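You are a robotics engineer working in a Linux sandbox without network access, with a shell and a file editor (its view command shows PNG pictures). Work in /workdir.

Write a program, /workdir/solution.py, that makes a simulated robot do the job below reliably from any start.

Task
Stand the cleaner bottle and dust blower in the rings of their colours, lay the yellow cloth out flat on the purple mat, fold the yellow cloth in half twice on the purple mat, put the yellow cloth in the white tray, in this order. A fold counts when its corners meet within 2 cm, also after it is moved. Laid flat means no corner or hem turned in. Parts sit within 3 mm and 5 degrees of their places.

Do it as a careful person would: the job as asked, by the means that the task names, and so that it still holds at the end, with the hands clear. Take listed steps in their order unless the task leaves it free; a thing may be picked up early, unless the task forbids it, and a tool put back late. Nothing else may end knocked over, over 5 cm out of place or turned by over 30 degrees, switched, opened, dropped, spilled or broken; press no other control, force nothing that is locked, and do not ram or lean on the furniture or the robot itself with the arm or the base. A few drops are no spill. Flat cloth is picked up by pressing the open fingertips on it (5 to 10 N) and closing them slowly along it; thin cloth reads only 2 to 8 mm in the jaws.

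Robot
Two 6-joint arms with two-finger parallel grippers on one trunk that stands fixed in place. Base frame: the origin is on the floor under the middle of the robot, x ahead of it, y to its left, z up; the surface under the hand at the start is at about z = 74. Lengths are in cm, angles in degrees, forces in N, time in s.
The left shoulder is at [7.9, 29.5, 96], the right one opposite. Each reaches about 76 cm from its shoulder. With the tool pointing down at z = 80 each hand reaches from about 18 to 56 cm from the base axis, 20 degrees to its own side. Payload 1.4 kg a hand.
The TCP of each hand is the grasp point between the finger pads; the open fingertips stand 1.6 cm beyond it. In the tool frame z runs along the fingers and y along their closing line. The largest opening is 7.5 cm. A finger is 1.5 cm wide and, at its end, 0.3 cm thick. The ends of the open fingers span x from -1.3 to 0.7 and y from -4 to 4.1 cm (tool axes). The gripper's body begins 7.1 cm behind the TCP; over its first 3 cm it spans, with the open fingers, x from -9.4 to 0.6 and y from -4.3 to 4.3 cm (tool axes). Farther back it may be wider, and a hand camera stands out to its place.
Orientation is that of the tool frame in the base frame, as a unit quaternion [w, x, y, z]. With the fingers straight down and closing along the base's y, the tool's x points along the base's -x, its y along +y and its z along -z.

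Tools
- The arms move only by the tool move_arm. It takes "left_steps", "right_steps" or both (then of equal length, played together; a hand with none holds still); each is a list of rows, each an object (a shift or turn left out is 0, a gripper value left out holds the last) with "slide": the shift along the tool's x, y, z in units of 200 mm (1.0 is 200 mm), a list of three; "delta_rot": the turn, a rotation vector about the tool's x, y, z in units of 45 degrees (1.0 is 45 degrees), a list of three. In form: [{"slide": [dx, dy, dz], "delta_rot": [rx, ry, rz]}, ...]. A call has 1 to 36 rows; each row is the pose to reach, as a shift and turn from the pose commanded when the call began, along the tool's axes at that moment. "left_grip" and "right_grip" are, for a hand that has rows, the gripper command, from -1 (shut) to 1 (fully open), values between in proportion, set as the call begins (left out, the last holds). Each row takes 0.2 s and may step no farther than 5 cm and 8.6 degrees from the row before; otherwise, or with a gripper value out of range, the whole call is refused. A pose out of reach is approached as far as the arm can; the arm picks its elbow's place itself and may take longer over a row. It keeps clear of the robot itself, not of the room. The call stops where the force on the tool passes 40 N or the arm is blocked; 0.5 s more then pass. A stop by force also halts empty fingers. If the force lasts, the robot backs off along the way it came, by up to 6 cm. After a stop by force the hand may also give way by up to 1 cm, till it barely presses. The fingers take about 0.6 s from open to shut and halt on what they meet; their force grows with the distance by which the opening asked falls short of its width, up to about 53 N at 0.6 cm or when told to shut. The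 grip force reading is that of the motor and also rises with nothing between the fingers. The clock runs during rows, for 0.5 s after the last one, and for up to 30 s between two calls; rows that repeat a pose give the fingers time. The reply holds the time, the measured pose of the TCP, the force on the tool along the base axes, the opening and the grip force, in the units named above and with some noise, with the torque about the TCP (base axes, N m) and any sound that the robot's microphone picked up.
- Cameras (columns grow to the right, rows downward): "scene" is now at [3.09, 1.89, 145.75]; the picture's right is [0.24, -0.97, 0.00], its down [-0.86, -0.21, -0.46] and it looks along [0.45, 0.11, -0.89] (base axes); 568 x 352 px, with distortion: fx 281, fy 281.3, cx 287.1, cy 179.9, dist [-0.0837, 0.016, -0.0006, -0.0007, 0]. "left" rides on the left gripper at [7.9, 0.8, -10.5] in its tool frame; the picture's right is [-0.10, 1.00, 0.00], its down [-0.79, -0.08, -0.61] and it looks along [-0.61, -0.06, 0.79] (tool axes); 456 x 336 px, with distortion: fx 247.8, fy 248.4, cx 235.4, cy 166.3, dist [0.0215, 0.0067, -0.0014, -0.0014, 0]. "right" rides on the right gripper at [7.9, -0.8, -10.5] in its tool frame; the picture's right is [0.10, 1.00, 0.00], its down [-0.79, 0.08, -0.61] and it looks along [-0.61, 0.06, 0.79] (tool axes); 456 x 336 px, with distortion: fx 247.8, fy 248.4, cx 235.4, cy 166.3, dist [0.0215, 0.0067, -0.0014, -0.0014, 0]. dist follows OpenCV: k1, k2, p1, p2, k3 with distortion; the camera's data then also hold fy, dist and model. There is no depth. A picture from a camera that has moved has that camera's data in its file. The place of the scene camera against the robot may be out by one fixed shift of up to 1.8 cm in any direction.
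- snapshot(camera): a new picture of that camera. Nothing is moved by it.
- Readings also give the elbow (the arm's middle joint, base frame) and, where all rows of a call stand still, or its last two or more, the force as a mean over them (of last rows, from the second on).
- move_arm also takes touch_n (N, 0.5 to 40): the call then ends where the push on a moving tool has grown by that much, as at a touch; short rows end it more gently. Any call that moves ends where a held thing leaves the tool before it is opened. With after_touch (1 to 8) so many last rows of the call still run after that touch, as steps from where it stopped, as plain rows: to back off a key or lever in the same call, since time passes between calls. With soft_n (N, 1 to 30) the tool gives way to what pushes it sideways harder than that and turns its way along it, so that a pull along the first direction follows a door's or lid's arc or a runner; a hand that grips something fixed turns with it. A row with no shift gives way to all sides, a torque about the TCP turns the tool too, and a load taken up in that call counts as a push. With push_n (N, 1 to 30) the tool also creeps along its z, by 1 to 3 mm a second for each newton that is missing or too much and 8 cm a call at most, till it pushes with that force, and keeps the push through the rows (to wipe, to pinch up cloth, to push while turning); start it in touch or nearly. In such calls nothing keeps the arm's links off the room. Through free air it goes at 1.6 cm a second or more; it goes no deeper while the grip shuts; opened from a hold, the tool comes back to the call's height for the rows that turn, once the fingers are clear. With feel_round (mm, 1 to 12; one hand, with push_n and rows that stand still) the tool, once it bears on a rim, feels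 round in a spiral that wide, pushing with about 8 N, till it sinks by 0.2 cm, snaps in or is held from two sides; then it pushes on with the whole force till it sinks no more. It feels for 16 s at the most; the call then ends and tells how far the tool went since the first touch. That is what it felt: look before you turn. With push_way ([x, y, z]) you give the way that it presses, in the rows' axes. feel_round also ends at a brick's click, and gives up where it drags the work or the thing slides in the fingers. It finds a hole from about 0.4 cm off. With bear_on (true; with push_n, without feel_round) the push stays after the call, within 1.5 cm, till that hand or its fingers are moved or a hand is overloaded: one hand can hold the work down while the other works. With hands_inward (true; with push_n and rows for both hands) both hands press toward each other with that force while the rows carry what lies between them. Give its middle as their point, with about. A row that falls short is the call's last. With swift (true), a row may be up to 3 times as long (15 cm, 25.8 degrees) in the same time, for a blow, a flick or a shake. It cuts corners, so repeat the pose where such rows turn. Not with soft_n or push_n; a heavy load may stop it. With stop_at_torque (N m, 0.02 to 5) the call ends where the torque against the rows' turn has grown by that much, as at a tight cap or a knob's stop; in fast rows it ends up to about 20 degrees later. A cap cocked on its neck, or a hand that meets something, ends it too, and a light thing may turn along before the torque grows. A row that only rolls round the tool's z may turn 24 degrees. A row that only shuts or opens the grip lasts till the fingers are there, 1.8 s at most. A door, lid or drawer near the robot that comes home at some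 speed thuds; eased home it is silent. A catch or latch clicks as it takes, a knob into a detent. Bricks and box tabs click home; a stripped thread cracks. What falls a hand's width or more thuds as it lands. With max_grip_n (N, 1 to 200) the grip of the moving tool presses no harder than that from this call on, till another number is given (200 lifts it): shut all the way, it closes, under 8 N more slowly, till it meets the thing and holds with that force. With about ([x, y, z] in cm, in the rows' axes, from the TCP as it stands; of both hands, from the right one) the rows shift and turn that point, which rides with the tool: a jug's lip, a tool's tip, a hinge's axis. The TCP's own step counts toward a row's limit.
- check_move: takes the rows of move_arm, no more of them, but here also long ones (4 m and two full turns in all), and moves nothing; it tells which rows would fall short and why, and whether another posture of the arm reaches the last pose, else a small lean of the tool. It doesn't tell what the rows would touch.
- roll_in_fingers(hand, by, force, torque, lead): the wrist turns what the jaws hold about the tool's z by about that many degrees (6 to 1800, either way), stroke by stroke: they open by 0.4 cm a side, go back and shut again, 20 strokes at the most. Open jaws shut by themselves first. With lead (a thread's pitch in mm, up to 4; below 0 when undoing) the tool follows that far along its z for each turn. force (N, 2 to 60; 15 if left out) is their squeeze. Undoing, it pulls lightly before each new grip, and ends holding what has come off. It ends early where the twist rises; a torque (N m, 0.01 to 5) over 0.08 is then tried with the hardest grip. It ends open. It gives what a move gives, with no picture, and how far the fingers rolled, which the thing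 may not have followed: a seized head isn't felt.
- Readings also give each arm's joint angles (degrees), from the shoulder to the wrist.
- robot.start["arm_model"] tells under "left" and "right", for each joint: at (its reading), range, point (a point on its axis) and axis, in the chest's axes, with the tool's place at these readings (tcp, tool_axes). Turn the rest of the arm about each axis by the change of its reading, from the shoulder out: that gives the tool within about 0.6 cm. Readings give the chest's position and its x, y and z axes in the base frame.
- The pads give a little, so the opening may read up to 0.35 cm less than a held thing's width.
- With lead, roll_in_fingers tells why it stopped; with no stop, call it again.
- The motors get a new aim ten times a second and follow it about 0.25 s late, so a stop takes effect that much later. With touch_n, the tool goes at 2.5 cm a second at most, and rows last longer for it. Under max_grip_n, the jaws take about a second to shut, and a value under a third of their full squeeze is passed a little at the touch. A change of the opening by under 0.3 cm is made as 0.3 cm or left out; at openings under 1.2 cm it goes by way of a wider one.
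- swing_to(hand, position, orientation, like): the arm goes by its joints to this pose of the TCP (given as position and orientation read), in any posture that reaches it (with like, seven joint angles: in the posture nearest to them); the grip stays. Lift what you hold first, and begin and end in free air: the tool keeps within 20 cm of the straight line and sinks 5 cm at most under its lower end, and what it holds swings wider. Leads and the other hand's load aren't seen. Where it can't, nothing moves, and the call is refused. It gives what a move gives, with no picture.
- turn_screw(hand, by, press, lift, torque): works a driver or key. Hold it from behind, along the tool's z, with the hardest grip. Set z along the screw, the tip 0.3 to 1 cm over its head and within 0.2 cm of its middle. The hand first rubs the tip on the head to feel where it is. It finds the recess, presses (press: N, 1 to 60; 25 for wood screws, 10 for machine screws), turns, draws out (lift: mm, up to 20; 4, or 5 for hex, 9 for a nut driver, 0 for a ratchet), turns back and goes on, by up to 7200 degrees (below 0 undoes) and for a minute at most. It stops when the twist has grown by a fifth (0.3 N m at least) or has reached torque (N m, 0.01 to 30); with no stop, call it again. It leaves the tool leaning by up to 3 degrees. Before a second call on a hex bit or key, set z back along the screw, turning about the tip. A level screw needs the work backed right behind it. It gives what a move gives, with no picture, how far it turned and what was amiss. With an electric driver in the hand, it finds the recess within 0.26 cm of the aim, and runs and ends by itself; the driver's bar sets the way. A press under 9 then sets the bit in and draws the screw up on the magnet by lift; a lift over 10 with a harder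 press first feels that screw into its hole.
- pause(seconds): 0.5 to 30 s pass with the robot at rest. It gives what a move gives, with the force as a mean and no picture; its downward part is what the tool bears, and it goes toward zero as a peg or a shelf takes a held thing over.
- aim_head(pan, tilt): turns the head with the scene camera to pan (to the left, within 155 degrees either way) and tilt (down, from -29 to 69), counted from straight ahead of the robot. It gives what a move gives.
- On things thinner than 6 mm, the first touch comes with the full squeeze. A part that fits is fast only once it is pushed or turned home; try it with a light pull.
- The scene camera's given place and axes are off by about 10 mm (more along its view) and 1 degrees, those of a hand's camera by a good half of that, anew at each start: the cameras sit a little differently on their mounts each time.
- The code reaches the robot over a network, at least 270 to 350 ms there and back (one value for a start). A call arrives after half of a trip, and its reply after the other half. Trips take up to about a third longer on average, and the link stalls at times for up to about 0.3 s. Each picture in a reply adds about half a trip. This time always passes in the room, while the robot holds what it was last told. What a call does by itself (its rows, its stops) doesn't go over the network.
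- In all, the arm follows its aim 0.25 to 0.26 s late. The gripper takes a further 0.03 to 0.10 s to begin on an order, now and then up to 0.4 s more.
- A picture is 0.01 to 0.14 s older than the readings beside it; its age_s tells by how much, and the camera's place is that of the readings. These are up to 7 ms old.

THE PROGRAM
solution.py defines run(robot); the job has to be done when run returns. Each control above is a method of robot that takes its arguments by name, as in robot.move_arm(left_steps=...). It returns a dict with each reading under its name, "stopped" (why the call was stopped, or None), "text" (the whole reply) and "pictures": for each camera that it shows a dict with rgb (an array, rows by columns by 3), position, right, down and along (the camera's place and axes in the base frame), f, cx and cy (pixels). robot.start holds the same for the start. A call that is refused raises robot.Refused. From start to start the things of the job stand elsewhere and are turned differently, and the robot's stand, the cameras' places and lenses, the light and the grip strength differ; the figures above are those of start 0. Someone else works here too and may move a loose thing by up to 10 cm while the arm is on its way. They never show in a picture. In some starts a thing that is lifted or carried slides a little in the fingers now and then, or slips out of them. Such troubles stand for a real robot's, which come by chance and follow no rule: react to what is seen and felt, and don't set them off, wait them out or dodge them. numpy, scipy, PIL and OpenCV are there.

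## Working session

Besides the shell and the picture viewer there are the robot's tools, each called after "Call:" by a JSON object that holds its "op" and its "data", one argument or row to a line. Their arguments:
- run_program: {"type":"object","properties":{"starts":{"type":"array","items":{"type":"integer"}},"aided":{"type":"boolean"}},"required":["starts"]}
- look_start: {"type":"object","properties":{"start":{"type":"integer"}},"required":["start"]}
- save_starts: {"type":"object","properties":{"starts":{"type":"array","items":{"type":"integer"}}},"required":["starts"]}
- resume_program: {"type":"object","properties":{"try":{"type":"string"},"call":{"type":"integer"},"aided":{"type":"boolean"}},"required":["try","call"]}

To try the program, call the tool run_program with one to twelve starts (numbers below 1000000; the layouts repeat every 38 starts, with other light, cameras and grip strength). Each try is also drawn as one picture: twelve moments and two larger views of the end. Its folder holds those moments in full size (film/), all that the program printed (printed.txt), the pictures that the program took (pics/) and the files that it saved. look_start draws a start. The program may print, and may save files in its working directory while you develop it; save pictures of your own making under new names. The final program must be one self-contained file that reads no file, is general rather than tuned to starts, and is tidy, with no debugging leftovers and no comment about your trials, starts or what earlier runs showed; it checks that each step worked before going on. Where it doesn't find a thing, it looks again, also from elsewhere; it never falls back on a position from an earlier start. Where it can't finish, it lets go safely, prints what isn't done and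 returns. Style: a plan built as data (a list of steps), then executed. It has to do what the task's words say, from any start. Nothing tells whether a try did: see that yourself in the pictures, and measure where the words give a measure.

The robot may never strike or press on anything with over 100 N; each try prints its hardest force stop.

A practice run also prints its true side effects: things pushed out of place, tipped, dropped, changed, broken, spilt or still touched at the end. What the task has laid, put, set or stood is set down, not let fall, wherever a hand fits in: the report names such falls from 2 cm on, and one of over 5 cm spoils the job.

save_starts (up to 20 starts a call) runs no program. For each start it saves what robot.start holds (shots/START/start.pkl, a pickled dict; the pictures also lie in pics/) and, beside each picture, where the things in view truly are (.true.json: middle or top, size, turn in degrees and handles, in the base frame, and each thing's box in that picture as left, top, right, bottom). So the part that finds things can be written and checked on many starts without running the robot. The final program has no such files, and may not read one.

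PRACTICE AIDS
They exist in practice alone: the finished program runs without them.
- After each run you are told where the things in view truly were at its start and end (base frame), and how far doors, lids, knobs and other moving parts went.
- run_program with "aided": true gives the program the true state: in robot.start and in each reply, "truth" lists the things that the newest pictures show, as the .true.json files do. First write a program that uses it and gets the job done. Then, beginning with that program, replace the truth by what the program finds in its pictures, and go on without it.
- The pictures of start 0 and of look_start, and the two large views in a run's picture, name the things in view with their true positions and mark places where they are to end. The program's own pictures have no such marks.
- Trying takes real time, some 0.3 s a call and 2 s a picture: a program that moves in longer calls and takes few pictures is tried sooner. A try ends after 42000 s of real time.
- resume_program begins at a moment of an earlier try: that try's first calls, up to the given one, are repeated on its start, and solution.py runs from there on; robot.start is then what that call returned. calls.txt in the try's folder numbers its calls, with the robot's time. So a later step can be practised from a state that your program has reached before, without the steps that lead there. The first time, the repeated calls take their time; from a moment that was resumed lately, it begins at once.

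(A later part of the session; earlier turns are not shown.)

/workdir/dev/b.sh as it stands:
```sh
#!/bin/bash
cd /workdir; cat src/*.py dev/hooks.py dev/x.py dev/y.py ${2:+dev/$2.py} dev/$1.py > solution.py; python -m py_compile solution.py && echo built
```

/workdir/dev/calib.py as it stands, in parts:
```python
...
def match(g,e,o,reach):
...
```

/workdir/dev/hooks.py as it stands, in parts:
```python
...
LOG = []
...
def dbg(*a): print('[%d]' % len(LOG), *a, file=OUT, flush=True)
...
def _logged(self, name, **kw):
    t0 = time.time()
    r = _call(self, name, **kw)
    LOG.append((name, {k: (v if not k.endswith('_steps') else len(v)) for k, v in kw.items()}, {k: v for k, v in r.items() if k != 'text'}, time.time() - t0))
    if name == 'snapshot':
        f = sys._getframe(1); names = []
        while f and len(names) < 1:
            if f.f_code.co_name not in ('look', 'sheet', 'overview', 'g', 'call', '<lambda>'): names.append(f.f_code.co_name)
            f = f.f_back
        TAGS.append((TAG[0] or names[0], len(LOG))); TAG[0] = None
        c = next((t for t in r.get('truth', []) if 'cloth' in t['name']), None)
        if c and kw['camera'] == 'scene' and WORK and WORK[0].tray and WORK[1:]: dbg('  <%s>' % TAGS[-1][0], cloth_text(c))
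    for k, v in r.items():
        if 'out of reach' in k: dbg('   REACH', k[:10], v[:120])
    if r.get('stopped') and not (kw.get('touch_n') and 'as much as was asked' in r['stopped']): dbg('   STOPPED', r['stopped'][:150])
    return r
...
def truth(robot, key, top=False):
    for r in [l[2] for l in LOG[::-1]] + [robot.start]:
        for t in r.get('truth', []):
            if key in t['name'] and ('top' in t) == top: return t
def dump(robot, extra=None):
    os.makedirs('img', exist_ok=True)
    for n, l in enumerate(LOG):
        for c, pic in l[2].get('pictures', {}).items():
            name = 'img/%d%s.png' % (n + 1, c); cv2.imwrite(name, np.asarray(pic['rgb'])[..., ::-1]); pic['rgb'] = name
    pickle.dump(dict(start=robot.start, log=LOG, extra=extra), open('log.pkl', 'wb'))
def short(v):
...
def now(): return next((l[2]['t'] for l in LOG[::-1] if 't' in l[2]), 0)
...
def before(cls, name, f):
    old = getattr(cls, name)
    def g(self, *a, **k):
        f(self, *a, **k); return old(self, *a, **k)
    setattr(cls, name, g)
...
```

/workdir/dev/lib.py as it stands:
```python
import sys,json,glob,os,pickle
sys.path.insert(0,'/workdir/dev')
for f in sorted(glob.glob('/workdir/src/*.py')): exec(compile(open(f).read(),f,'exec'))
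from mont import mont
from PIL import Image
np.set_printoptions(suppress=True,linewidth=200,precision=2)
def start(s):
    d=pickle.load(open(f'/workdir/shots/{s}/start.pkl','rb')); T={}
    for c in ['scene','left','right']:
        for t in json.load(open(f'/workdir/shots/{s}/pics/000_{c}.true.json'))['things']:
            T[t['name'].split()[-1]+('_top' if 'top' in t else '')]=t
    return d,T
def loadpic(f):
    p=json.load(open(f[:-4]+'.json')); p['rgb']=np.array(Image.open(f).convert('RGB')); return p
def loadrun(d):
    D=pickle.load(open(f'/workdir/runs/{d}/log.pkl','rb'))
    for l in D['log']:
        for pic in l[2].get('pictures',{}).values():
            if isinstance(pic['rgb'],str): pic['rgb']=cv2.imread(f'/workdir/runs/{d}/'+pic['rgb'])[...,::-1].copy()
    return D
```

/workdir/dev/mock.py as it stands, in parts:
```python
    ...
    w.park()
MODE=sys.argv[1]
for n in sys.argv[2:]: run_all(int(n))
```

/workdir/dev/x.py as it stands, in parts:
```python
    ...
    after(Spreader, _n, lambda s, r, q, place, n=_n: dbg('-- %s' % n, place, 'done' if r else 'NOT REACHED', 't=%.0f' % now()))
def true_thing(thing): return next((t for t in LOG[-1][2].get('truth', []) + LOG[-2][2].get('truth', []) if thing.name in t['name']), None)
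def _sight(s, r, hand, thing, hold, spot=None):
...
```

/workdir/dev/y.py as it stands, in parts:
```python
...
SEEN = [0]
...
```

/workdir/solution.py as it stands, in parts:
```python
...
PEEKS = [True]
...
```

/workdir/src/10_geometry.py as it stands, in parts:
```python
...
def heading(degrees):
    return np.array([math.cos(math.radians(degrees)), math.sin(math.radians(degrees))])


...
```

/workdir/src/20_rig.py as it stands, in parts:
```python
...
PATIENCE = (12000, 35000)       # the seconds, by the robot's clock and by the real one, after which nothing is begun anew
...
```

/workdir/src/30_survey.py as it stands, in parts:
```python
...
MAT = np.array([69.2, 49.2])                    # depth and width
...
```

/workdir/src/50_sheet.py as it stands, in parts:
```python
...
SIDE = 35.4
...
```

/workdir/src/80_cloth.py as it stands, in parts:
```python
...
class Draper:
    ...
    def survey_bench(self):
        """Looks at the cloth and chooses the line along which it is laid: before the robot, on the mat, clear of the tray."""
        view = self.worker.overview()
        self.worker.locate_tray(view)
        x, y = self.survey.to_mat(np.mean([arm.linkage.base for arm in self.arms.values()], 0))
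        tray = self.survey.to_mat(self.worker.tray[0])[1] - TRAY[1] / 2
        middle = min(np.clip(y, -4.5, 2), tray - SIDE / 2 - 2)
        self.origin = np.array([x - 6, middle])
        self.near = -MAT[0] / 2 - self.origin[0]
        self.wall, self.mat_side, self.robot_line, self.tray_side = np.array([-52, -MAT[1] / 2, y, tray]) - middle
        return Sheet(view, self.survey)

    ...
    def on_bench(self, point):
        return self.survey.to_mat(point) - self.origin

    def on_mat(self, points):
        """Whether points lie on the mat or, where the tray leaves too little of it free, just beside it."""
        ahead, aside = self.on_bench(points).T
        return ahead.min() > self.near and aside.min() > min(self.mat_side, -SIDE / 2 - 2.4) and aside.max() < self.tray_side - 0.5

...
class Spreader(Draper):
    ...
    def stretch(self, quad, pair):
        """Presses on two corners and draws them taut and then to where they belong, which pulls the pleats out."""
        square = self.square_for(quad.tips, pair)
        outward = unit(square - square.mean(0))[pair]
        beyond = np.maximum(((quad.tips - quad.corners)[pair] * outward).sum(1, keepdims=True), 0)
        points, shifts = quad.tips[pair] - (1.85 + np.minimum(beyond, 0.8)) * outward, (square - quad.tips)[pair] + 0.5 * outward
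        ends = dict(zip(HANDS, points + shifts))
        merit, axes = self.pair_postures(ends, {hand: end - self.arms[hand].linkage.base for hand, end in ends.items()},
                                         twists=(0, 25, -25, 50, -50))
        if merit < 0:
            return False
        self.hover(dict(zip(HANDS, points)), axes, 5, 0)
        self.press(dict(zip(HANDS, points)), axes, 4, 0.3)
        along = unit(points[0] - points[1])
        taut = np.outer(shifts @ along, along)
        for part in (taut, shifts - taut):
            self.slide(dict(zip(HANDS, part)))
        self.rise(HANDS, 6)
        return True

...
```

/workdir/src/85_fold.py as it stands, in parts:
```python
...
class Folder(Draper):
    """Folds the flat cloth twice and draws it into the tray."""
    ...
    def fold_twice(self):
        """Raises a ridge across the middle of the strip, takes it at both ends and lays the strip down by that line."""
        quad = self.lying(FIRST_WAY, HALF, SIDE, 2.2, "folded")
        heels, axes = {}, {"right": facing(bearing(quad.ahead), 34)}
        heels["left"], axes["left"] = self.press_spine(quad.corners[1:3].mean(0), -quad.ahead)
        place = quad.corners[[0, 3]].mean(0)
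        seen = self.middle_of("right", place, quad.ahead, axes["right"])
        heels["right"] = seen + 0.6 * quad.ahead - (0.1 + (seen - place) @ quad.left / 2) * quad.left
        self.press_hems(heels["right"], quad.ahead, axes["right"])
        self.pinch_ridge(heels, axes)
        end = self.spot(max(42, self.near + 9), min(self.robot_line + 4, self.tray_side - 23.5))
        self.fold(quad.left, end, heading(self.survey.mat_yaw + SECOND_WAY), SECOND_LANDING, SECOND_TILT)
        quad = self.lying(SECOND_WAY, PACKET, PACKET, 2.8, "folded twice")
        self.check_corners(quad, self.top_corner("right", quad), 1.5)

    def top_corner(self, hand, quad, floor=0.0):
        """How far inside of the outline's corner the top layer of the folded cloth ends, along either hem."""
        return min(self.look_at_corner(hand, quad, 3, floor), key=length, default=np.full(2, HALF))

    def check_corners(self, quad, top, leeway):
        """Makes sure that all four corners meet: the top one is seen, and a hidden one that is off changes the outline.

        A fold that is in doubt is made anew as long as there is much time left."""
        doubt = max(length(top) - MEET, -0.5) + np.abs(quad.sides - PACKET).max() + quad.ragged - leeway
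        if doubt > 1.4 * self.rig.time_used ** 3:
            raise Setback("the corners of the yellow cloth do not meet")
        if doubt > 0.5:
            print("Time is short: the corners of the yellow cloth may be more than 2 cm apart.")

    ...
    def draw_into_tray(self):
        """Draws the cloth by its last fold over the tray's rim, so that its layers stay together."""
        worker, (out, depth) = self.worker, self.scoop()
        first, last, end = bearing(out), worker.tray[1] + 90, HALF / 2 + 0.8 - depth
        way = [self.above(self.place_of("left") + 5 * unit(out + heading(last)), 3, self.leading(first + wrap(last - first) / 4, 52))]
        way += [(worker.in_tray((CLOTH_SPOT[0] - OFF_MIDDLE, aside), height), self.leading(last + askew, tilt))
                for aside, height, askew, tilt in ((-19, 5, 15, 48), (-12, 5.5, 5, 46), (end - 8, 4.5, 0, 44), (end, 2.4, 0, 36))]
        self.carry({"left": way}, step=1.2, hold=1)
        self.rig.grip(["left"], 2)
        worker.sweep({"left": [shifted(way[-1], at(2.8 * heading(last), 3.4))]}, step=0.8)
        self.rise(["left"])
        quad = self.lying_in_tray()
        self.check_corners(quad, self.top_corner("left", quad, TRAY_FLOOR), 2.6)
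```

```bash
cd /workdir && grep -n "flat?\|-- stretch\|-- lay \|slide" runs/150_start28/dbg.txt | sed -E 's/ang \[[^]]*\] //' | cut -c1-210 | sed -n 1,75p; grep -n "^TRAY\|^MAT\|^COMPART\|^CLOTH_SPOT\|^RING" src/*.py
```

```text
24:[97]    flat? False share 0.26 tipsides [20.5  9.3 23.3 10.4] sides [20.7 13.4 24.7 11.9] ragged 4.4 blunt [1.1 1.7 2.1 0.5] mid [ 49.  -22.7] yaw -10
37:[144]    flat? False share 0.93 tipsides [35.5 31.7 34.4 35.3] sides [32.5 33.  35.1 36.1] ragged 3.3 blunt [0.7 0.6 0.5 0.7] mid [45.8 -5.3] yaw -3
41:[157] -- lay (-1.00, 8.00, False) t=318
43:[172]    slide left [41. 15.] by [-0.2  8. ] right [ 41. -16.] by [-0.2  5.9]
44:[177]    slide left [41. 23.] by [-13.5  -0.4] right [ 41. -10.] by [-11.8  -0.4]
45:[182] -- stretch [3, 0] done t=378
47:[184]    flat? False share 0.76 tipsides [34.7 34.  22.4 32.2] sides [35.5 35.5 20.6 34.6] ragged 2.6 blunt [1.6 1.6 0.1 0.2] mid [48.5 -1.6] yaw -9
48:[184] -- stretch [2, 3] NOT REACHED t=383
49:[184] -- stretch [3, 0] NOT REACHED t=383
50:[184] -- stretch [2, 1] NOT REACHED t=383
53:[195]    flat? False share 0.76 tipsides [34.6 34.  22.4 32.1] sides [35.  35.5 20.8 34.1] ragged 2.6 blunt [1.3 1.6 0.1 0.2] mid [48.6 -1.5] yaw -9
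56:[205]    flat? False share 0.75 tipsides [34.3 33.9 22.2 32.1] sides [34.9 35.  20.7 34.1] ragged 2.6 blunt [1.4 1.5 0.1 0.2] mid [48.6 -1.4] yaw -9
59:[218] -- lay (1.00, 8.00, False) t=450
61:[226] -- stretch [2, 1] NOT REACHED t=474
63:[227]    flat? False share 0.59 tipsides [21.4 33.7 20.3 34.9] sides [21.4 35.8 20.2 35. ] ragged 0.8 blunt [0.1 0.7 0.9 0.2] mid [38.4  0.7] yaw 0
76:[279]    flat? False share 0.95 tipsides [34.3 32.3 35.1 33.2] sides [34.3 33.5 35.5 35.4] ragged 1.5 blunt [1.  0.1 1.3 1. ] mid [46.8 -3.5] yaw -2
81:[292] -- lay (-1.00, 8.00, False) t=644
83:[300] -- stretch [3, 0] NOT REACHED t=668
85:[301]    flat? False share 0.66 tipsides [23.  34.4 23.7 34.5] sides [23.3 34.5 23.9 36. ] ragged 0.5 blunt [0.7 0.  0.2 0.7] mid [52.  -0.3] yaw -1
86:[301] -- stretch [3, 0] NOT REACHED t=668
87:[301] -- stretch [2, 1] NOT REACHED t=668
91:[326] -- lay (-1.00, 8.00, False) t=714
93:[341]    slide left [43. 16.] by [0.1 4.7] right [ 42. -15.] by [0.1 1.8]
94:[347]    slide left [43. 20.] by [-12.6   0.4] right [ 42. -13.] by [-12.5   0.4]
95:[352] -- stretch [3, 0] done t=774
97:[354]    flat? False share 0.82 tipsides [33.5 34.6 22.2 35.5] sides [35.2 35.1 24.1 36.1] ragged 1.0 blunt [1.6 0.5 0.8 0.7] mid [49.1  0.4] yaw -15
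98:[354] -- stretch [2, 3] NOT REACHED t=778
99:[361]    slide left [44. 17.] by [-0.7 -1.5] right [ 30. -12.] by [-0.1 -0.1]
100:[365]    slide left [43. 16.] by [-12.9   5.9] right [ 30. -12.] by [-2.5  1.1]
101:[370] -- stretch [3, 0] done t=809
103:[372]    flat? False share 0.96 tipsides [34.8 33.6 36.  34.2] sides [33.4 34.1 35.6 35.7] ragged 1.3 blunt [0.3 0.3 0.1 0.7] mid [45.4  2. ] yaw -4
104:[372] -- stretch [2, 1] NOT REACHED t=813
105:[372] -- stretch [2, 3] NOT REACHED t=813
106:[379]    slide left [30. 20.] by [0.1 2.7] right [ 28. -11.] by [0.  0.8]
107:[385]    slide left [30. 22.] by [ 0.2 -0. ] right [ 28. -11.] by [-1.2  0.1]
108:[391] -- stretch [3, 0] done t=845
110:[393]    flat? False share 0.98 tipsides [34.9 33.7 35.8 35.1] sides [35.  33.6 36.  35.5] ragged 0.5 blunt [0.2 0.2 0.1 0.3] mid [44.7  2.3] yaw -7
114:[406] -- lay (-1.00, 8.00) t=876
116:[420]    slide left [41. 15.] by [-0.1  3.7] right [ 42. -16.] by [-0.   1.4]
117:[424]    slide left [41. 19.] by [-13.9  -0.5] right [ 42. -15.] by [-12.3  -0.4]
118:[430] -- stretch [3, 0] done t=932
120:[432]    flat? False share 0.93 tipsides [31.5 32.2 36.5 34.6] sides [31.7 33.3 36.5 36. ] ragged 1.1 blunt [0.1 0.3 0.7 1.5] mid [43.6  2.6] yaw 2
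121:[432] -- stretch [2, 1] NOT REACHED t=937
122:[438]    slide left [ 30. -13.] by [-3.8  0.1] right [ 59. -14.] by [ 0.9 -0. ]
123:[443]    slide left [ 26. -13.] by [-0.  -1.4] right [ 60. -14.] by [-0.  -0.8]
124:[450] -- stretch [0, 1] done t=971
126:[453]    flat? False share 0.99 tipsides [35.4 32.1 36.  35. ] sides [35.6 33.7 35.4 36. ] ragged 0.9 blunt [0.2 0.2 1.  1. ] mid [43.   1.7] yaw 0
127:[453] -- stretch [2, 1] NOT REACHED t=981
128:[453] -- stretch [2, 3] NOT REACHED t=981
132:[466] -- lay (-1.00, 8.00) t=1008
134:[480]    slide left [40. 15.] by [-0.3  4.3] right [ 42. -16.] by [-0.1  2.2]
135:[484]    slide left [40. 19.] by [-12.6  -0.8] right [ 42. -14.] by [-12.5  -0.8]
137:[489] -- stretch [3, 0] done t=1064
139:[491]    flat? False share 0.95 tipsides [33.6 31.3 35.5 34.9] sides [33.7 32.1 36.6 36.5] ragged 1.1 blunt [0.1 0.3 0.8 1.5] mid [44.8  2.6] yaw 2
140:[491] -- stretch [2, 1] NOT REACHED t=1069
141:[497]    slide left [ 30. -13.] by [-2. -0.] right [ 61. -13.] by [0.5 0. ]
142:[503]    slide left [ 28. -14.] by [ 0.  -1.6] right [ 61. -13.] by [ 0.  -1.1]
143:[510] -- stretch [0, 1] done t=1103
145:[513]    flat? False share 0.99 tipsides [35.5 32.1 35.4 35.1] sides [35.6 33.5 35.6 36.1] ragged 1.0 blunt [0.  0.2 1.1 1. ] mid [44.3  1.7] yaw 2
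146:[513] -- stretch [2, 3] NOT REACHED t=1113
151:[526] -- lay (-1.00, 8.00) t=1140
153:[540]    slide left [41. 15.] by [-0.2  4. ] right [ 42. -16.] by [-0.1  1.6]
154:[544]    slide left [40. 19.] by [-12.7  -0.5] right [ 42. -15.] by [-12.1  -0.5]
156:[550] -- stretch [3, 0] done t=1196
158:[552]    flat? False share 0.95 tipsides [33.8 31.4 35.6 34.9] sides [33.7 32.2 36.4 36.4] ragged 1.1 blunt [0.1 0.3 0.6 1.5] mid [44.6  2.3] yaw 2
159:[552] -- stretch [2, 1] NOT REACHED t=1201
160:[558]    slide left [ 29. -13.] by [-1.8 -0. ] right [ 61. -13.] by [0.5 0. ]
161:[564]    slide left [ 28. -14.] by [ 0.  -1.7] right [ 61. -13.] by [ 0.  -1.2]
162:[571] -- stretch [0, 1] done t=1236
164:[574]    flat? False share 0.99 tipsides [35.4 32.3 35.6 35.3] sides [35.7 33.8 35.5 36.1] ragged 1.1 blunt [0.1 0.2 1.2 1. ] mid [44.2  1.4] yaw 2
165:[574] -- stretch [2, 3] NOT REACHED t=1245
169:[587] -- lay (-1.00, 8.00) t=1273
171:[601]    slide left [41. 15.] by [-0.1  3.9] right [ 42. -16.] by [-0.1  1.5]
172:[605]    slide left [40. 19.] by [-12.9  -0.5] right [ 42. -15.] by [-12.6  -0.5]
174:[610] -- stretch [3, 0] done t=1328
src/30_survey.py:5:MAT = np.array([69.2, 49.2])                    # depth and width
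src/40_things.py:176:RINGS = {BOTTLE: ring_shape("blue", 3.16, 2.2, 2.67), BLOWER: ring_shape("red", 1.44, 1.7, 2.16)}
src/40_things.py:181:TRAY = np.array([33.0, 25.6])                   # outer depth and width
src/40_things.py:182:TRAY_FLOOR, TRAY_RIM = 0.4, 2.8                 # over the table
src/40_things.py:183:RING_SPOTS = {BOTTLE: (12.4, 5.0), BLOWER: (12.4, -5.0)}
src/40_things.py:184:CLOTH_SPOT = (-3.8, 0.0)                        # the middle of the large compartment
src/40_things.py:185:COMPARTMENT = 24.6                              # its depth and width
```

View /workdir/runs/150_start28/film.png

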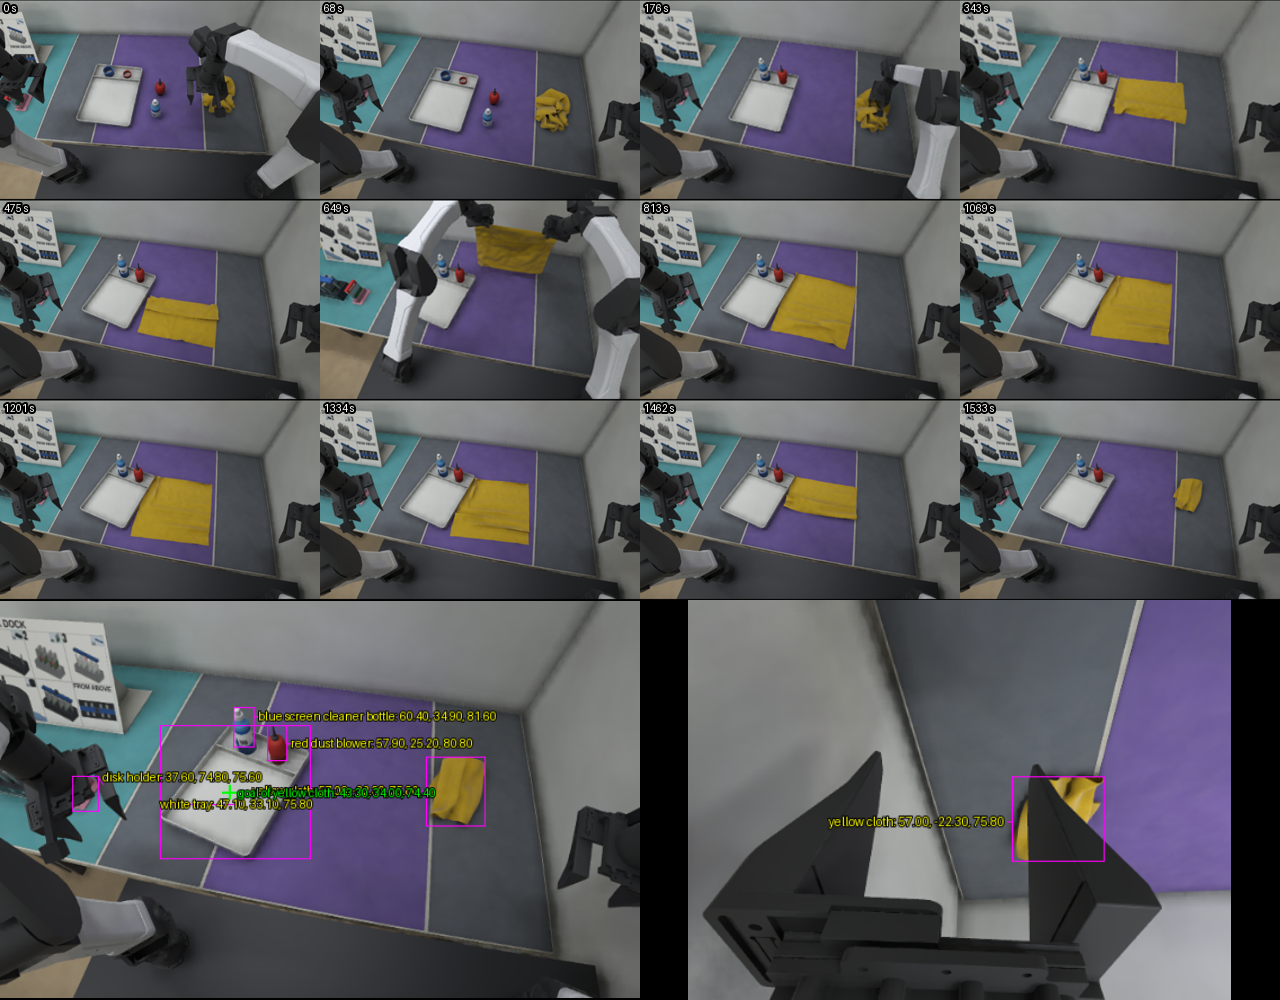

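```bash
cd /workdir && python - <<'E'
def sub(path, pairs):
    s=open(path).read()
    for a,b in pairs:
        assert s.count(a)==1,(a,s.count(a))
        s=s.replace(a,b)
    open(path,'w').write(s)
sub('src/80_cloth.py',[
("tray - SIDE / 2 - 2)\n","tray - SIDE / 2 - 5)\n        edge = min(-MAT[1] / 2, middle - SIDE / 2 - 2.4)\n"),
("np.array([-52, -MAT[1] / 2, y, tray]) - middle","np.array([-52, edge, y, tray]) - middle"),
("aside.min() > min(self.mat_side, -SIDE / 2 - 2.4) and","aside.min() > self.mat_side and"),
])
sub('src/85_fold.py',[
("doubt > 1.4 * self.rig.time_used ** 3","doubt > 2.5 * self.rig.time_used ** 4"),
('self.top_corner("right", quad), 1.5)','self.top_corner("right", quad), 0.9)'),
("TRAY_FLOOR), 2.6)","TRAY_FLOOR), 1.75)"),
])
E
python dev/mock.py SMFT 28 27 2>&1 | cut -c1-150 | uniq | head -70; sed -n '/    def stands/,$p' src/70_stand.py; free -g | head -2; grep -l CRASH runs/15[0-5]*/dbg.txt
```

```text
start 28 mat [54.6  8.6] tray [-9.6 20.1]
   reach True [43, 39]
   open_out ok 115s
   lay 0 -1 ok 77s
   lay 0 1 ok 53s
   lay -25 -1 ok 74s
   lay -25 1 ok 78s
   stretch [3, 0] ok 24s
   not reached
   stretch [2, 1] ok 4s
   not reached
   stretch [2, 3] ok 0s
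   stretch [0, 1] ok 23s
   smooth 0 ok 25s
   smooth 1 ok 19s
     bear_down<settle<press<smooth<<lambda><step {'left free': '-0.2@0/4'}
     bear_down<smooth<<lambda><step {'left free': '-0.3@1/3'}
     bear_down<smooth<<lambda><step {'left free': '-0.3@0/3'}
     bear_down<smooth<<lambda><step {'left free': '-0.1@0/3'}
   smooth 2 ok 21s
   smooth 3 ok 24s
   flat True
     bear_down<slide_upper<match_hems<fold_once<step {'left free': '-0.8@2/4'}
     rise<slide_upper<match_hems<fold_once<step {'left free': '-0.8@0/3'}
   side 0.0
     bear_down<slide<slide_upper<match_hems<fold_once<step {'left free': '-0.1@1/3'}
     bear_down<slide<slide_upper<match_hems<fold_once<step {'left free': '-0.1@0/1'}
     bear_down<slide_upper<match_hems<fold_once<step {'left free': '-1.0@2/4'}
     rise<slide_upper<match_hems<fold_once<step {'left free': '-1.0@0/3'}
   side 0.0
   fold1 ok 159s
   fold2 ok 82s
     hover<scoop<g<draw_into_tray<step {'left free': '-0.1@1/19'}
     grip<draw_into_tray<step {'left free': '-0.8@0/1'}
     draw_into_tray<step {'left free': '-0.8@0/6'}
   tray ok 47s
   fetch ok 79s
start 27 mat [54.6 -6.4] tray [-14.   38.3]
   reach True [42, 40]
   open_out ok 114s
     carry_pair<lay<g<lay_by_hem<<lambda><step {'left free': '-0.6@10/11'}
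     grip<lay<g<lay_by_hem<<lambda><step {'left free': '-0.6@0/1'}
     lay<g<lay_by_hem<<lambda><step {'left free': '-1.2@1/2'}
     rise<lay<g<lay_by_hem<<lambda><step {'left free': '-0.2@0/4'}
   lay 0 -1 ok 77s
     hover<pinch_line<lay_by_hem<<lambda><step {'left free': '-0.9@20/23'}
     carry_pair<lay<g<lay_by_hem<<lambda><step {'left free': '-0.2@0/26'}
   lay 0 1 ok 78s
     carry_pair<lay<g<lay_by_hem<<lambda><step {'left free': '-0.6@10/11'}
     grip<lay<g<lay_by_hem<<lambda><step {'left free': '-0.6@0/1'}
     lay<g<lay_by_hem<<lambda><step {'left free': '-1.2@1/2'}
     rise<lay<g<lay_by_hem<<lambda><step {'left free': '-0.2@0/4'}
   lay -25 -1 ok 79s
     carry_pair<lay<g<lay_by_hem<<lambda><step {'left free': '-0.6@10/11'}
     grip<lay<g<lay_by_hem<<lambda><step {'left free': '-0.6@0/1'}
     lay<g<lay_by_hem<<lambda><step {'left free': '-1.2@1/2'}
     rise<lay<g<lay_by_hem<<lambda><step {'left free': '-0.2@0/4'}
   lay -25 1 ok 78s
   stretch [3, 0] ok 24s
   stretch [2, 1] ok 26s
   stretch [2, 3] ok 27s
   stretch [0, 1] ok 34s
   smooth 0 ok 26s
   smooth 1 ok 20s
   smooth 2 ok 22s
   smooth 3 ok 24s
   flat True
     bear_down<slide_upper<match_hems<fold_once<step {'left free': '-0.8@2/4'}
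     rise<slide_upper<match_hems<fold_once<step {'left free': '-0.8@0/3'}
   side 0.0
    def stands(self, view, thing):
        """Whether a picture shows the thing upright in its ring."""
        ring, shifts = RINGS[thing], grid(4, 0.2) @ view.axes.T[:2]
        share, pose = thing.follow(view, [(self.poses[thing][0], np.eye(3))], shifts)
        hull = thing.hull(pose)
        view.mask_out(hull[hull[:, 2] > pose[0][2] + ring.height])
        ring_share, seat = ring.follow(view, [pose], shifts / 2)
        return min(share, ring_share) > 0.4 and length(np.cross(seat[0] - pose[0], unit(seat[0] - view.position))) < 0.6

    def stand(self, thing):
        for attempt in range(10):
            self.locate(thing, attempt > 0)
            plan = self.plan(thing)
            if plan is None:
                self.lay_anew(thing)
                continue
            hand, grasp, spot = plan
            hold = self.pick(hand, thing, grasp)
            if hold is None:
                continue
            seated, hold = self.set_down(hand, thing, hold, self.ring_spot(thing), True) if spot is None else (False, hold)
            if not seated and self.holding(hand):
                self.worker.park(other(hand))
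                spots = self.free_spots(thing) if spot is None else [spot]
                spot = max(spots, key=lambda spot: min(self.best_setting(hand, thing, hold, spot)[0], 1))
                if not self.set_down(hand, thing, hold, spot, False)[0]:
                    self.rig.move({hand: shifted(self.worker.arms[hand].goal, -10 * UP)}, step=0.5, touch_n=6)
            self.let_go(hand)
            if seated and all(self.stands(self.survey.look(each), thing) for each in HANDS):
                return
        raise Trouble(f"the {thing.name} does not stand in its ring")
               total        used        free      shared  buff/cache   available
Mem:               3           0           3           0           0           3
```

```bash
cd /workdir && sed 's/^MODE=sys.argv\[1\]/MODE=sys.argv[1]\n_pp=Draper.pair_postures\ndef pp(s,p,r,**k):\n    x=_pp(s,p,r,**k); print("    merit %.2f"%x[0],[(h,p[h].round(1),round(s.arms[h].slack(s.touching(p[h],x[1][h],0)),1),round(s.arms[h].slack(s.touching(p[h],x[1][h],7)),1),x[1][h][:,2].round(2)) for h in HANDS]); return x\nDraper.pair_postures=pp/' dev/mock.py > dev/mockp.py; python dev/mockp.py M 28 27 2 5 2>&1 | grep "start\|merit" | cut -c1-260 | sed 's/np.float64//g; s/array//g'
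```

```text
start 28 mat [54.6  8.6] tray [-9.6 20.1]
    merit 1.34 [('left', ([28.2, 10.1]), (46.8), (34.0), ([-0.1 ,  0.09, -0.99])), ('right', ([ 28. , -23.3]), (49.6), (40.7), ([-0.13, -0.04, -0.99]))]
    merit -0.01 [('left', ([62. ,  9.8]), (30.3), (24.8), ([ 0.48, -0.18, -0.86])), ('right', ([ 61.8, -23.7]), (32.3), (26.1), ([ 0.4 ,  0.05, -0.91]))]
    merit -0.14 [('left', ([61.8,  9.9]), (25.9), (19.6), ([ 0.37, -0.36, -0.86])), ('right', ([28.3, 10. ]), (74.5), (63.0), ([ 0.2 ,  0.36, -0.91]))]
    merit 0.75 [('left', ([ 28.2, -23.5]), (62.0), (60.1), ([ 0.27, -0.64, -0.72])), ('right', ([ 61.6, -23.6]), (32.8), (26.8), ([ 0.4 ,  0.05, -0.91]))]
start 27 mat [54.6 -6.4] tray [-14.   38.3]
    merit 1.34 [('left', ([28.2, 12.5]), (54.7), (45.3), ([ 0.,  0., -1.])), ('right', ([ 28.1, -21. ]), (52.1), (39.9), ([-0.13, -0.05, -0.99]))]
    merit 1.27 [('left', ([61.9, 12.3]), (35.2), (30.3), ([ 0.49, -0.16, -0.86])), ('right', ([ 61.8, -21.2]), (30.2), (23.8), ([ 0.4 ,  0.06, -0.91]))]
    merit 1.27 [('left', ([61.8, 12.4]), (36.2), (31.4), ([ 0.49, -0.16, -0.86])), ('right', ([28.3, 12.5]), (71.5), (72.9), ([ 0.24,  0.46, -0.86]))]
    merit 1.20 [('left', ([ 28.2, -21. ]), (61.5), (58.7), ([ 0.25, -0.56, -0.79])), ('right', ([ 61.7, -21.1]), (58.6), (55.8), ([ 0.61,  0.1 , -0.79]))]
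start 2 mat [49.6  8.6] tray [-14.   38.3]
    merit 1.34 [('left', ([28.1, 21. ]), (52.1), (39.9), ([-0.13,  0.05, -0.99])), ('right', ([ 28. , -12.5]), (54.1), (45.5), ([ 0.,  0., -1.]))]
    merit 1.27 [('left', ([62. , 20.8]), (28.5), (21.8), ([ 0.4 , -0.07, -0.91])), ('right', ([ 62. , -12.6]), (35.7), (30.9), ([ 0.49,  0.15, -0.86]))]
    merit 1.20 [('left', ([61.8, 20.8]), (58.2), (55.3), ([ 0.61, -0.1 , -0.79])), ('right', ([28.3, 20.9]), (62.0), (59.2), ([ 0.25,  0.56, -0.79]))]
    merit 1.27 [('left', ([ 28.2, -12.6]), (71.9), (72.8), ([ 0.24, -0.46, -0.86])), ('right', ([ 61.7, -12.7]), (16.5), (6.3), ([ 0.39,  0.12, -0.91]))]
start 5 mat [59.6  3.6] tray [-14.   38.3]
    merit 1.34 [('left', ([28.2, 16.9]), (48.1), (47.2), ([ 0.,  0., -1.])), ('right', ([ 28. , -16.6]), (52.4), (38.2), ([-0.12, -0.07, -0.99]))]
    merit 1.34 [('left', ([62.1, 16.7]), (22.2), (14.2), ([ 0.4 , -0.09, -0.91])), ('right', ([ 62. , -16.8]), (23.1), (15.3), ([ 0.4 ,  0.09, -0.91]))]
    merit 1.20 [('left', ([61.9, 16.7]), (23.5), (15.8), ([ 0.4 , -0.09, -0.91])), ('right', ([28.4, 16.8]), (71.5), (71.9), ([ 0.27,  0.56, -0.79]))]
    merit 1.20 [('left', ([ 28.3, -16.7]), (71.7), (72.4), ([ 0.27, -0.56, -0.79])), ('right', ([ 61.8, -16.8]), (24.7), (17.3), ([ 0.4 ,  0.09, -0.91]))]
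```

```bash
cd /workdir && sed -i 's/tray - SIDE \/ 2 - 5)/tray - SIDE \/ 2 - 6)/' src/80_cloth.py && python dev/mockp.py M 28 2>&1 | grep "merit" | cut -c1-16; python - <<'E'
import pickle,glob,numpy as np,re
for f in sorted(glob.glob('runs/15[35]_start*/log.pkl')):
    D=pickle.load(open(f,'rb')); last=None; n0=0
    for n,l in enumerate(D['log']):
        t=next((t for t in l[2].get('truth',[]) if 'tray' in t['name'] and 'top' in t),None)
        if t:
            p=np.array(t['top'][:2])
            if last is not None and np.linalg.norm(p-last)>0.15:
                print(f.split('/')[1],n0,n+1,(p-last).round(1))
                for x in open(f.replace('log.pkl','dbg.txt')):
                    m=re.match(r'\[(\d+)\]',x)
                    if m and n0<=int(m[1])<=n+1 and ('--' in x or 'slide' in x or 'margin' in x or 'pinched' in x): print('     ',x[:170].rstrip())
            last=p; n0=n+1
E
```

```text
    merit 1.34 [
    merit 0.90 [
    merit 0.72 [
    merit 0.75 [
155_start39 411 412 [0.3 0.4]
      [411]    slide left [45. 22.] by [10.8  4.3] right [27. 15.] by [-1.3 -0.5]
```

```bash
cd /workdir && python - <<'E'
def sub(path, pairs):
    s=open(path).read()
    for a,b in pairs:
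        assert s.count(a)==1,(a,s.count(a))
        s=s.replace(a,b)
    open(path,'w').write(s)
sub('src/80_cloth.py',[
("""        taut = np.outer(shifts @ along, along)
""","""        taut = np.outer(shifts @ along, along)
        taut -= np.outer(np.maximum(self.on_bench(points + taut)[:, 1] + 2.5 - self.tray_side, 0), heading(self.survey.mat_yaw + 90))
"""),
])
sub('dev/hooks.py',[
("""    if name == 'snapshot':
""","""    if r.get('pictures'):
        os.makedirs('img', exist_ok=True); kept = LOG[-1][2]['pictures'] = {c: dict(p) for c, p in r['pictures'].items()}
        for c, pic in kept.items():
            file = 'img/%d%s.png' % (len(LOG), c); cv2.imwrite(file, np.asarray(pic['rgb'])[..., ::-1]); pic['rgb'] = file
    if name == 'snapshot':
"""),
("""    os.makedirs('img', exist_ok=True)
    for n, l in enumerate(LOG):
        for c, pic in l[2].get('pictures', {}).items():
            name = 'img/%d%s.png' % (n + 1, c); cv2.imwrite(name, np.asarray(pic['rgb'])[..., ::-1]); pic['rgb'] = name
""",""),
])
s=open('dev/e107.py').read()
s=s[:s.index("CAP = [")]+'''PEEKS.clear(); PATIENCE = (12000, 16000); T0 = time.monotonic()
def wall(): return time.monotonic() - T0
before(Spreader, 'spread', lambda s: dbg('== ATTEMPT t=%.0f wall %.0f used %.2f' % (now(), wall(), s.rig.time_used)))
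_check = Folder.check_corners
def check_corners(s, quad, top, leeway):
    ok = False
    try: _check(s, quad, top, leeway); ok = True
    finally: dbg('== %s %s seen %.2f sides %s rag %.2f t=%.0f' % ('TRAY' if leeway > 1 else 'FOLD', 'ok' if ok else 'BAD', SEEN[0], quad.sides.round(1), quad.ragged, now()))
Folder.check_corners = check_corners
'''
open('dev/e108.py','w').write(s)
E
python dev/mock.py M 1 2>&1 | cut -c1-150 | head; grep -n "true_cloth\|truth(" dev/x.py dev/y.py | cut -c1-170; df -h /workdir | tail -1; du -sh runs/155_start38
```

```text
start 1 mat [49.6 -1.4] tray [-14.   38.3]
   reach True [41, 41]
   stretch [3, 0] ok 20s
   stretch [2, 1] ok 26s
   stretch [2, 3] ok 28s
     park<overview<survey_bench<<lambda><step {'room': '-0.4@10/21'}
   stretch [0, 1] ok 33s
   smooth 0 ok 25s
   smooth 1 ok 19s
   smooth 2 ok 22s
dev/x.py:2:def true_cloth():
dev/x.py:6:    C, c = true_cloth()
dev/x.py:43:    if r: dbg('== FLAT t=%.0f' % now(), cloth_text(true_cloth()[1]) if true_cloth()[1] else ''); save_state(s.worker, 'flat')
dev/x.py:60:    C = true_cloth()[0]
dev/x.py:89:    t = true_thing(thing); tm = truth(s.rig.robot, 'mat', True); txt = ''
dev/x.py:98:after(Stander, 'locate', lambda s, r, t, *a: dbg('-- locate', t.name, (s.poses[t][0] + s.poses[t][1][:, 2] * t.height / 2).round(1), s.poses[t][1][:, 2], 'tru
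dev/y.py:2:    peek(tag); return true_cloth()[0]
dev/y.py:6:    C = d.on_bench(true_cloth()[0]); m = C.mean(0)
dev/y.py:10:    C = true_cloth()[0]
dev/y.py:16:    C = true_cloth()[0]
dev/y.py:21:    C = true_cloth()[0]; t = ''
dev/y.py:31:        if what == 'flat' and true_cloth()[0] is not None: name_corners(s)
/dev/vda        252G   10G   72G  13% /
65M	runs/155_start38
```

```bash
cd /workdir && sed -i -E "s/in ((r|LOG\[-1\]\[2\]))\.get\('truth', \[\]\) if/in \1.get('truth') or [] if/g; s/for t in r\.get\('truth', \[\]\):/for t in r.get('truth') or []:/; s/LOG\[-1\]\[2\]\.get\('truth', \[\]\) \+ LOG\[-2\]\[2\]\.get\('truth', \[\]\)/(LOG[-1][2].get('truth') or []) + (LOG[-2][2].get('truth') or [])/" dev/hooks.py dev/x.py && grep -n "get('truth'" dev/hooks.py dev/x.py | cut -c1-150; grep -n "flat?\|-- stretch\|-- smooth\|<stretched" runs/155_start46/dbg.txt | tail -19 | sed -E 's/ang \[[^]]*\] //' | cut -c1-200; echo; awk -F'[][]' '$2>=452 && $2<=496' runs/155_start42/dbg.txt | cut -c1-170 | tail -22
```

```text
dev/hooks.py:24:        c = next((t for t in r.get('truth') or [] if 'cloth' in t['name']), None)
dev/hooks.py:33:        for t in r.get('truth') or []:
dev/x.py:3:    c = next((t for t in LOG[-1][2].get('truth') or [] if 'cloth' in t['name']), None)
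dev/x.py:87:def true_thing(thing): return next((t for t in (LOG[-1][2].get('truth') or []) + (LOG[-2][2].get('truth') or []) if thing.name in t['name'
173:[524] -- stretch [3, 0] done t=1172
174:[526]   <stretched> t=1175 open 0.84 top 2.6 (26.4 -13.5 0.1) (25.8 21.0 0.1) (52.1 25.9 0.7) (59.0 -8.8 0.3) sides [34.4 26.7 35.3 32.9]
175:[526]    flat? False share 0.84 tipsides [33.8 34.9 26.6 34.5] sides [35.  35.5 25.2 35.7] ragged 1.9 blunt [0.9 0.8 0.6 0.1] mid [41.3  2. ] yaw 4
178:[544] -- stretch [2, 3] done t=1209
179:[547]   <stretched> t=1219 open 0.90 top 1.4 (28.8 -10.5 0.1) (24.5 22.7 0.5) (59.5 25.8 1.0) (59.4 -9.0 0.4) sides [33.4 35.2 34.8 30.5]
180:[547]    flat? False share 0.91 tipsides [31.6 34.7 35.3 33.3] sides [32.  35.3 34.1 33.3] ragged 1.5 blunt [0.1 0.2 0.5 0.1] mid [43.1  3.5] yaw 1
183:[563] -- stretch [0, 1] done t=1250
184:[566]   <stretched> t=1259 open 0.95 top 1.5 (30.8 -11.6 0.1) (24.9 22.3 0.4) (59.5 26.1 0.8) (63.1 -9.1 0.6) sides [34.4 34.8 35.4 32.3]
185:[566]    flat? False share 0.96 tipsides [33.6 35.2 34.9 34.2] sides [34.6 35.8 33.5 34.8] ragged 1.5 blunt [0.6 0.4 0.3 0.3] mid [44.4  3.1] yaw 6
188:[587] -- stretch [0, 1] done t=1297
189:[590]   <stretched> t=1307 open 0.95 top 1.5 (32.4 -12.5 0.1) (25.8 21.5 0.4) (60.3 25.7 0.8) (64.6 -9.5 0.6) sides [34.6 34.8 35.5 32.3]
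190:[590]    flat? False share 0.96 tipsides [33.6 35.1 34.8 34.2] sides [34.3 35.7 34.  34.7] ragged 1.1 blunt [0.4 0.3 0.2 0.3] mid [45.5  2.5] yaw 7
193:[608] -- stretch [3, 0] done t=1337
194:[610]   <stretched> t=1341 open 0.96 top 1.4 (30.6 -12.8 0.1) (24.7 21.7 0.5) (59.7 25.4 0.7) (63.3 -9.8 0.6) sides [35.  35.2 35.4 32.8]
195:[610]    flat? False share 0.97 tipsides [33.9 35.  35.3 35. ] sides [34.4 35.5 33.6 35.5] ragged 1.7 blunt [0.2 0.3 0.3 0.1] mid [44.7  2.2] yaw 6
198:[628] -- stretch [2, 1] done t=1373
199:[630]   <stretched> t=1377 open 0.96 top 1.5 (32.7 -13.6 0.1) (25.2 20.6 0.6) (60.3 25.8 0.6) (65.3 -9.3 0.6) sides [35.  35.4 35.5 32.8]
200:[630]    flat? False share 0.97 tipsides [34.1 35.1 35.3 34.8] sides [34.2 35.6 33.9 35.4] ragged 1.5 blunt [0.2 0.2 0.3 0.2] mid [45.9  2. ] yaw 8
202:[631]    flat? False share 0.97 tipsides [34.1 35.1 35.3 34.8] sides [34.2 35.7 33.9 35.4] ragged 1.4 blunt [0.2 0.2 0.3 0.1] mid [45.9  2. ] yaw 8

[452]    middle right along 0.48 in -0.43 true along -0.18
[457]    pressed right off [-0.28 -0.  ] h 0.19
[459]    notch -0.01 sides [-0.27 -0.42]
[461]    hem miss -0.35 PUSH
[466]    pressed right off [-0.19 -0.04] h 0.36
[466]    slide right [38. -3.] by [0.4 0.5]
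[469]    hem miss -0.35 
[474]    pressed right off [0.05 0.02] h 0.13
[476]    notch 1.34 sides [0.72 0.56]
[478]    hem miss 0.64 
[483]    pressed right off [-0.07  0.03] h 0.19
[485]    notch 0.62 sides [0.15 0.01]
[491]    shut left [47.05 10.37 -0.01] gap 0.74 right [37.11 -0.77  0.21] gap 0.25
[492]    layers left gap 0.62 h 0.73
[493] >> pinched left L [0.16 0.27] R [1.42 0.03] lens T 31.8 B 31.6 z [1.3 1.1 0.2 0.1]
[493]    layers right gap 0.25 h 1.29
[494] >> pinched right L [0.16 0.27] R [1.42 0.03] lens T 31.8 B 31.6 z [1.3 1.1 0.2 0.1]
[495]    STOPPED stopped in row 25 (left hand): the held thing left the tool; the commanded pose is now the measured one
[495]   !! SETBACK the yellow cloth did not come along carry<g<carry<fold
[495] -- put_down () t=1057
```

```bash
cd /workdir && mkdir -p old/v21 && cp src/*.py old/v21/ && bash dev/b.sh e108 && python -c "
import os,tempfile; os.chdir(tempfile.mkdtemp()); exec(open('/workdir/solution.py').read()); print(PATIENCE, PEEKS)"
```

```text
built
(12000, 16000) []
```

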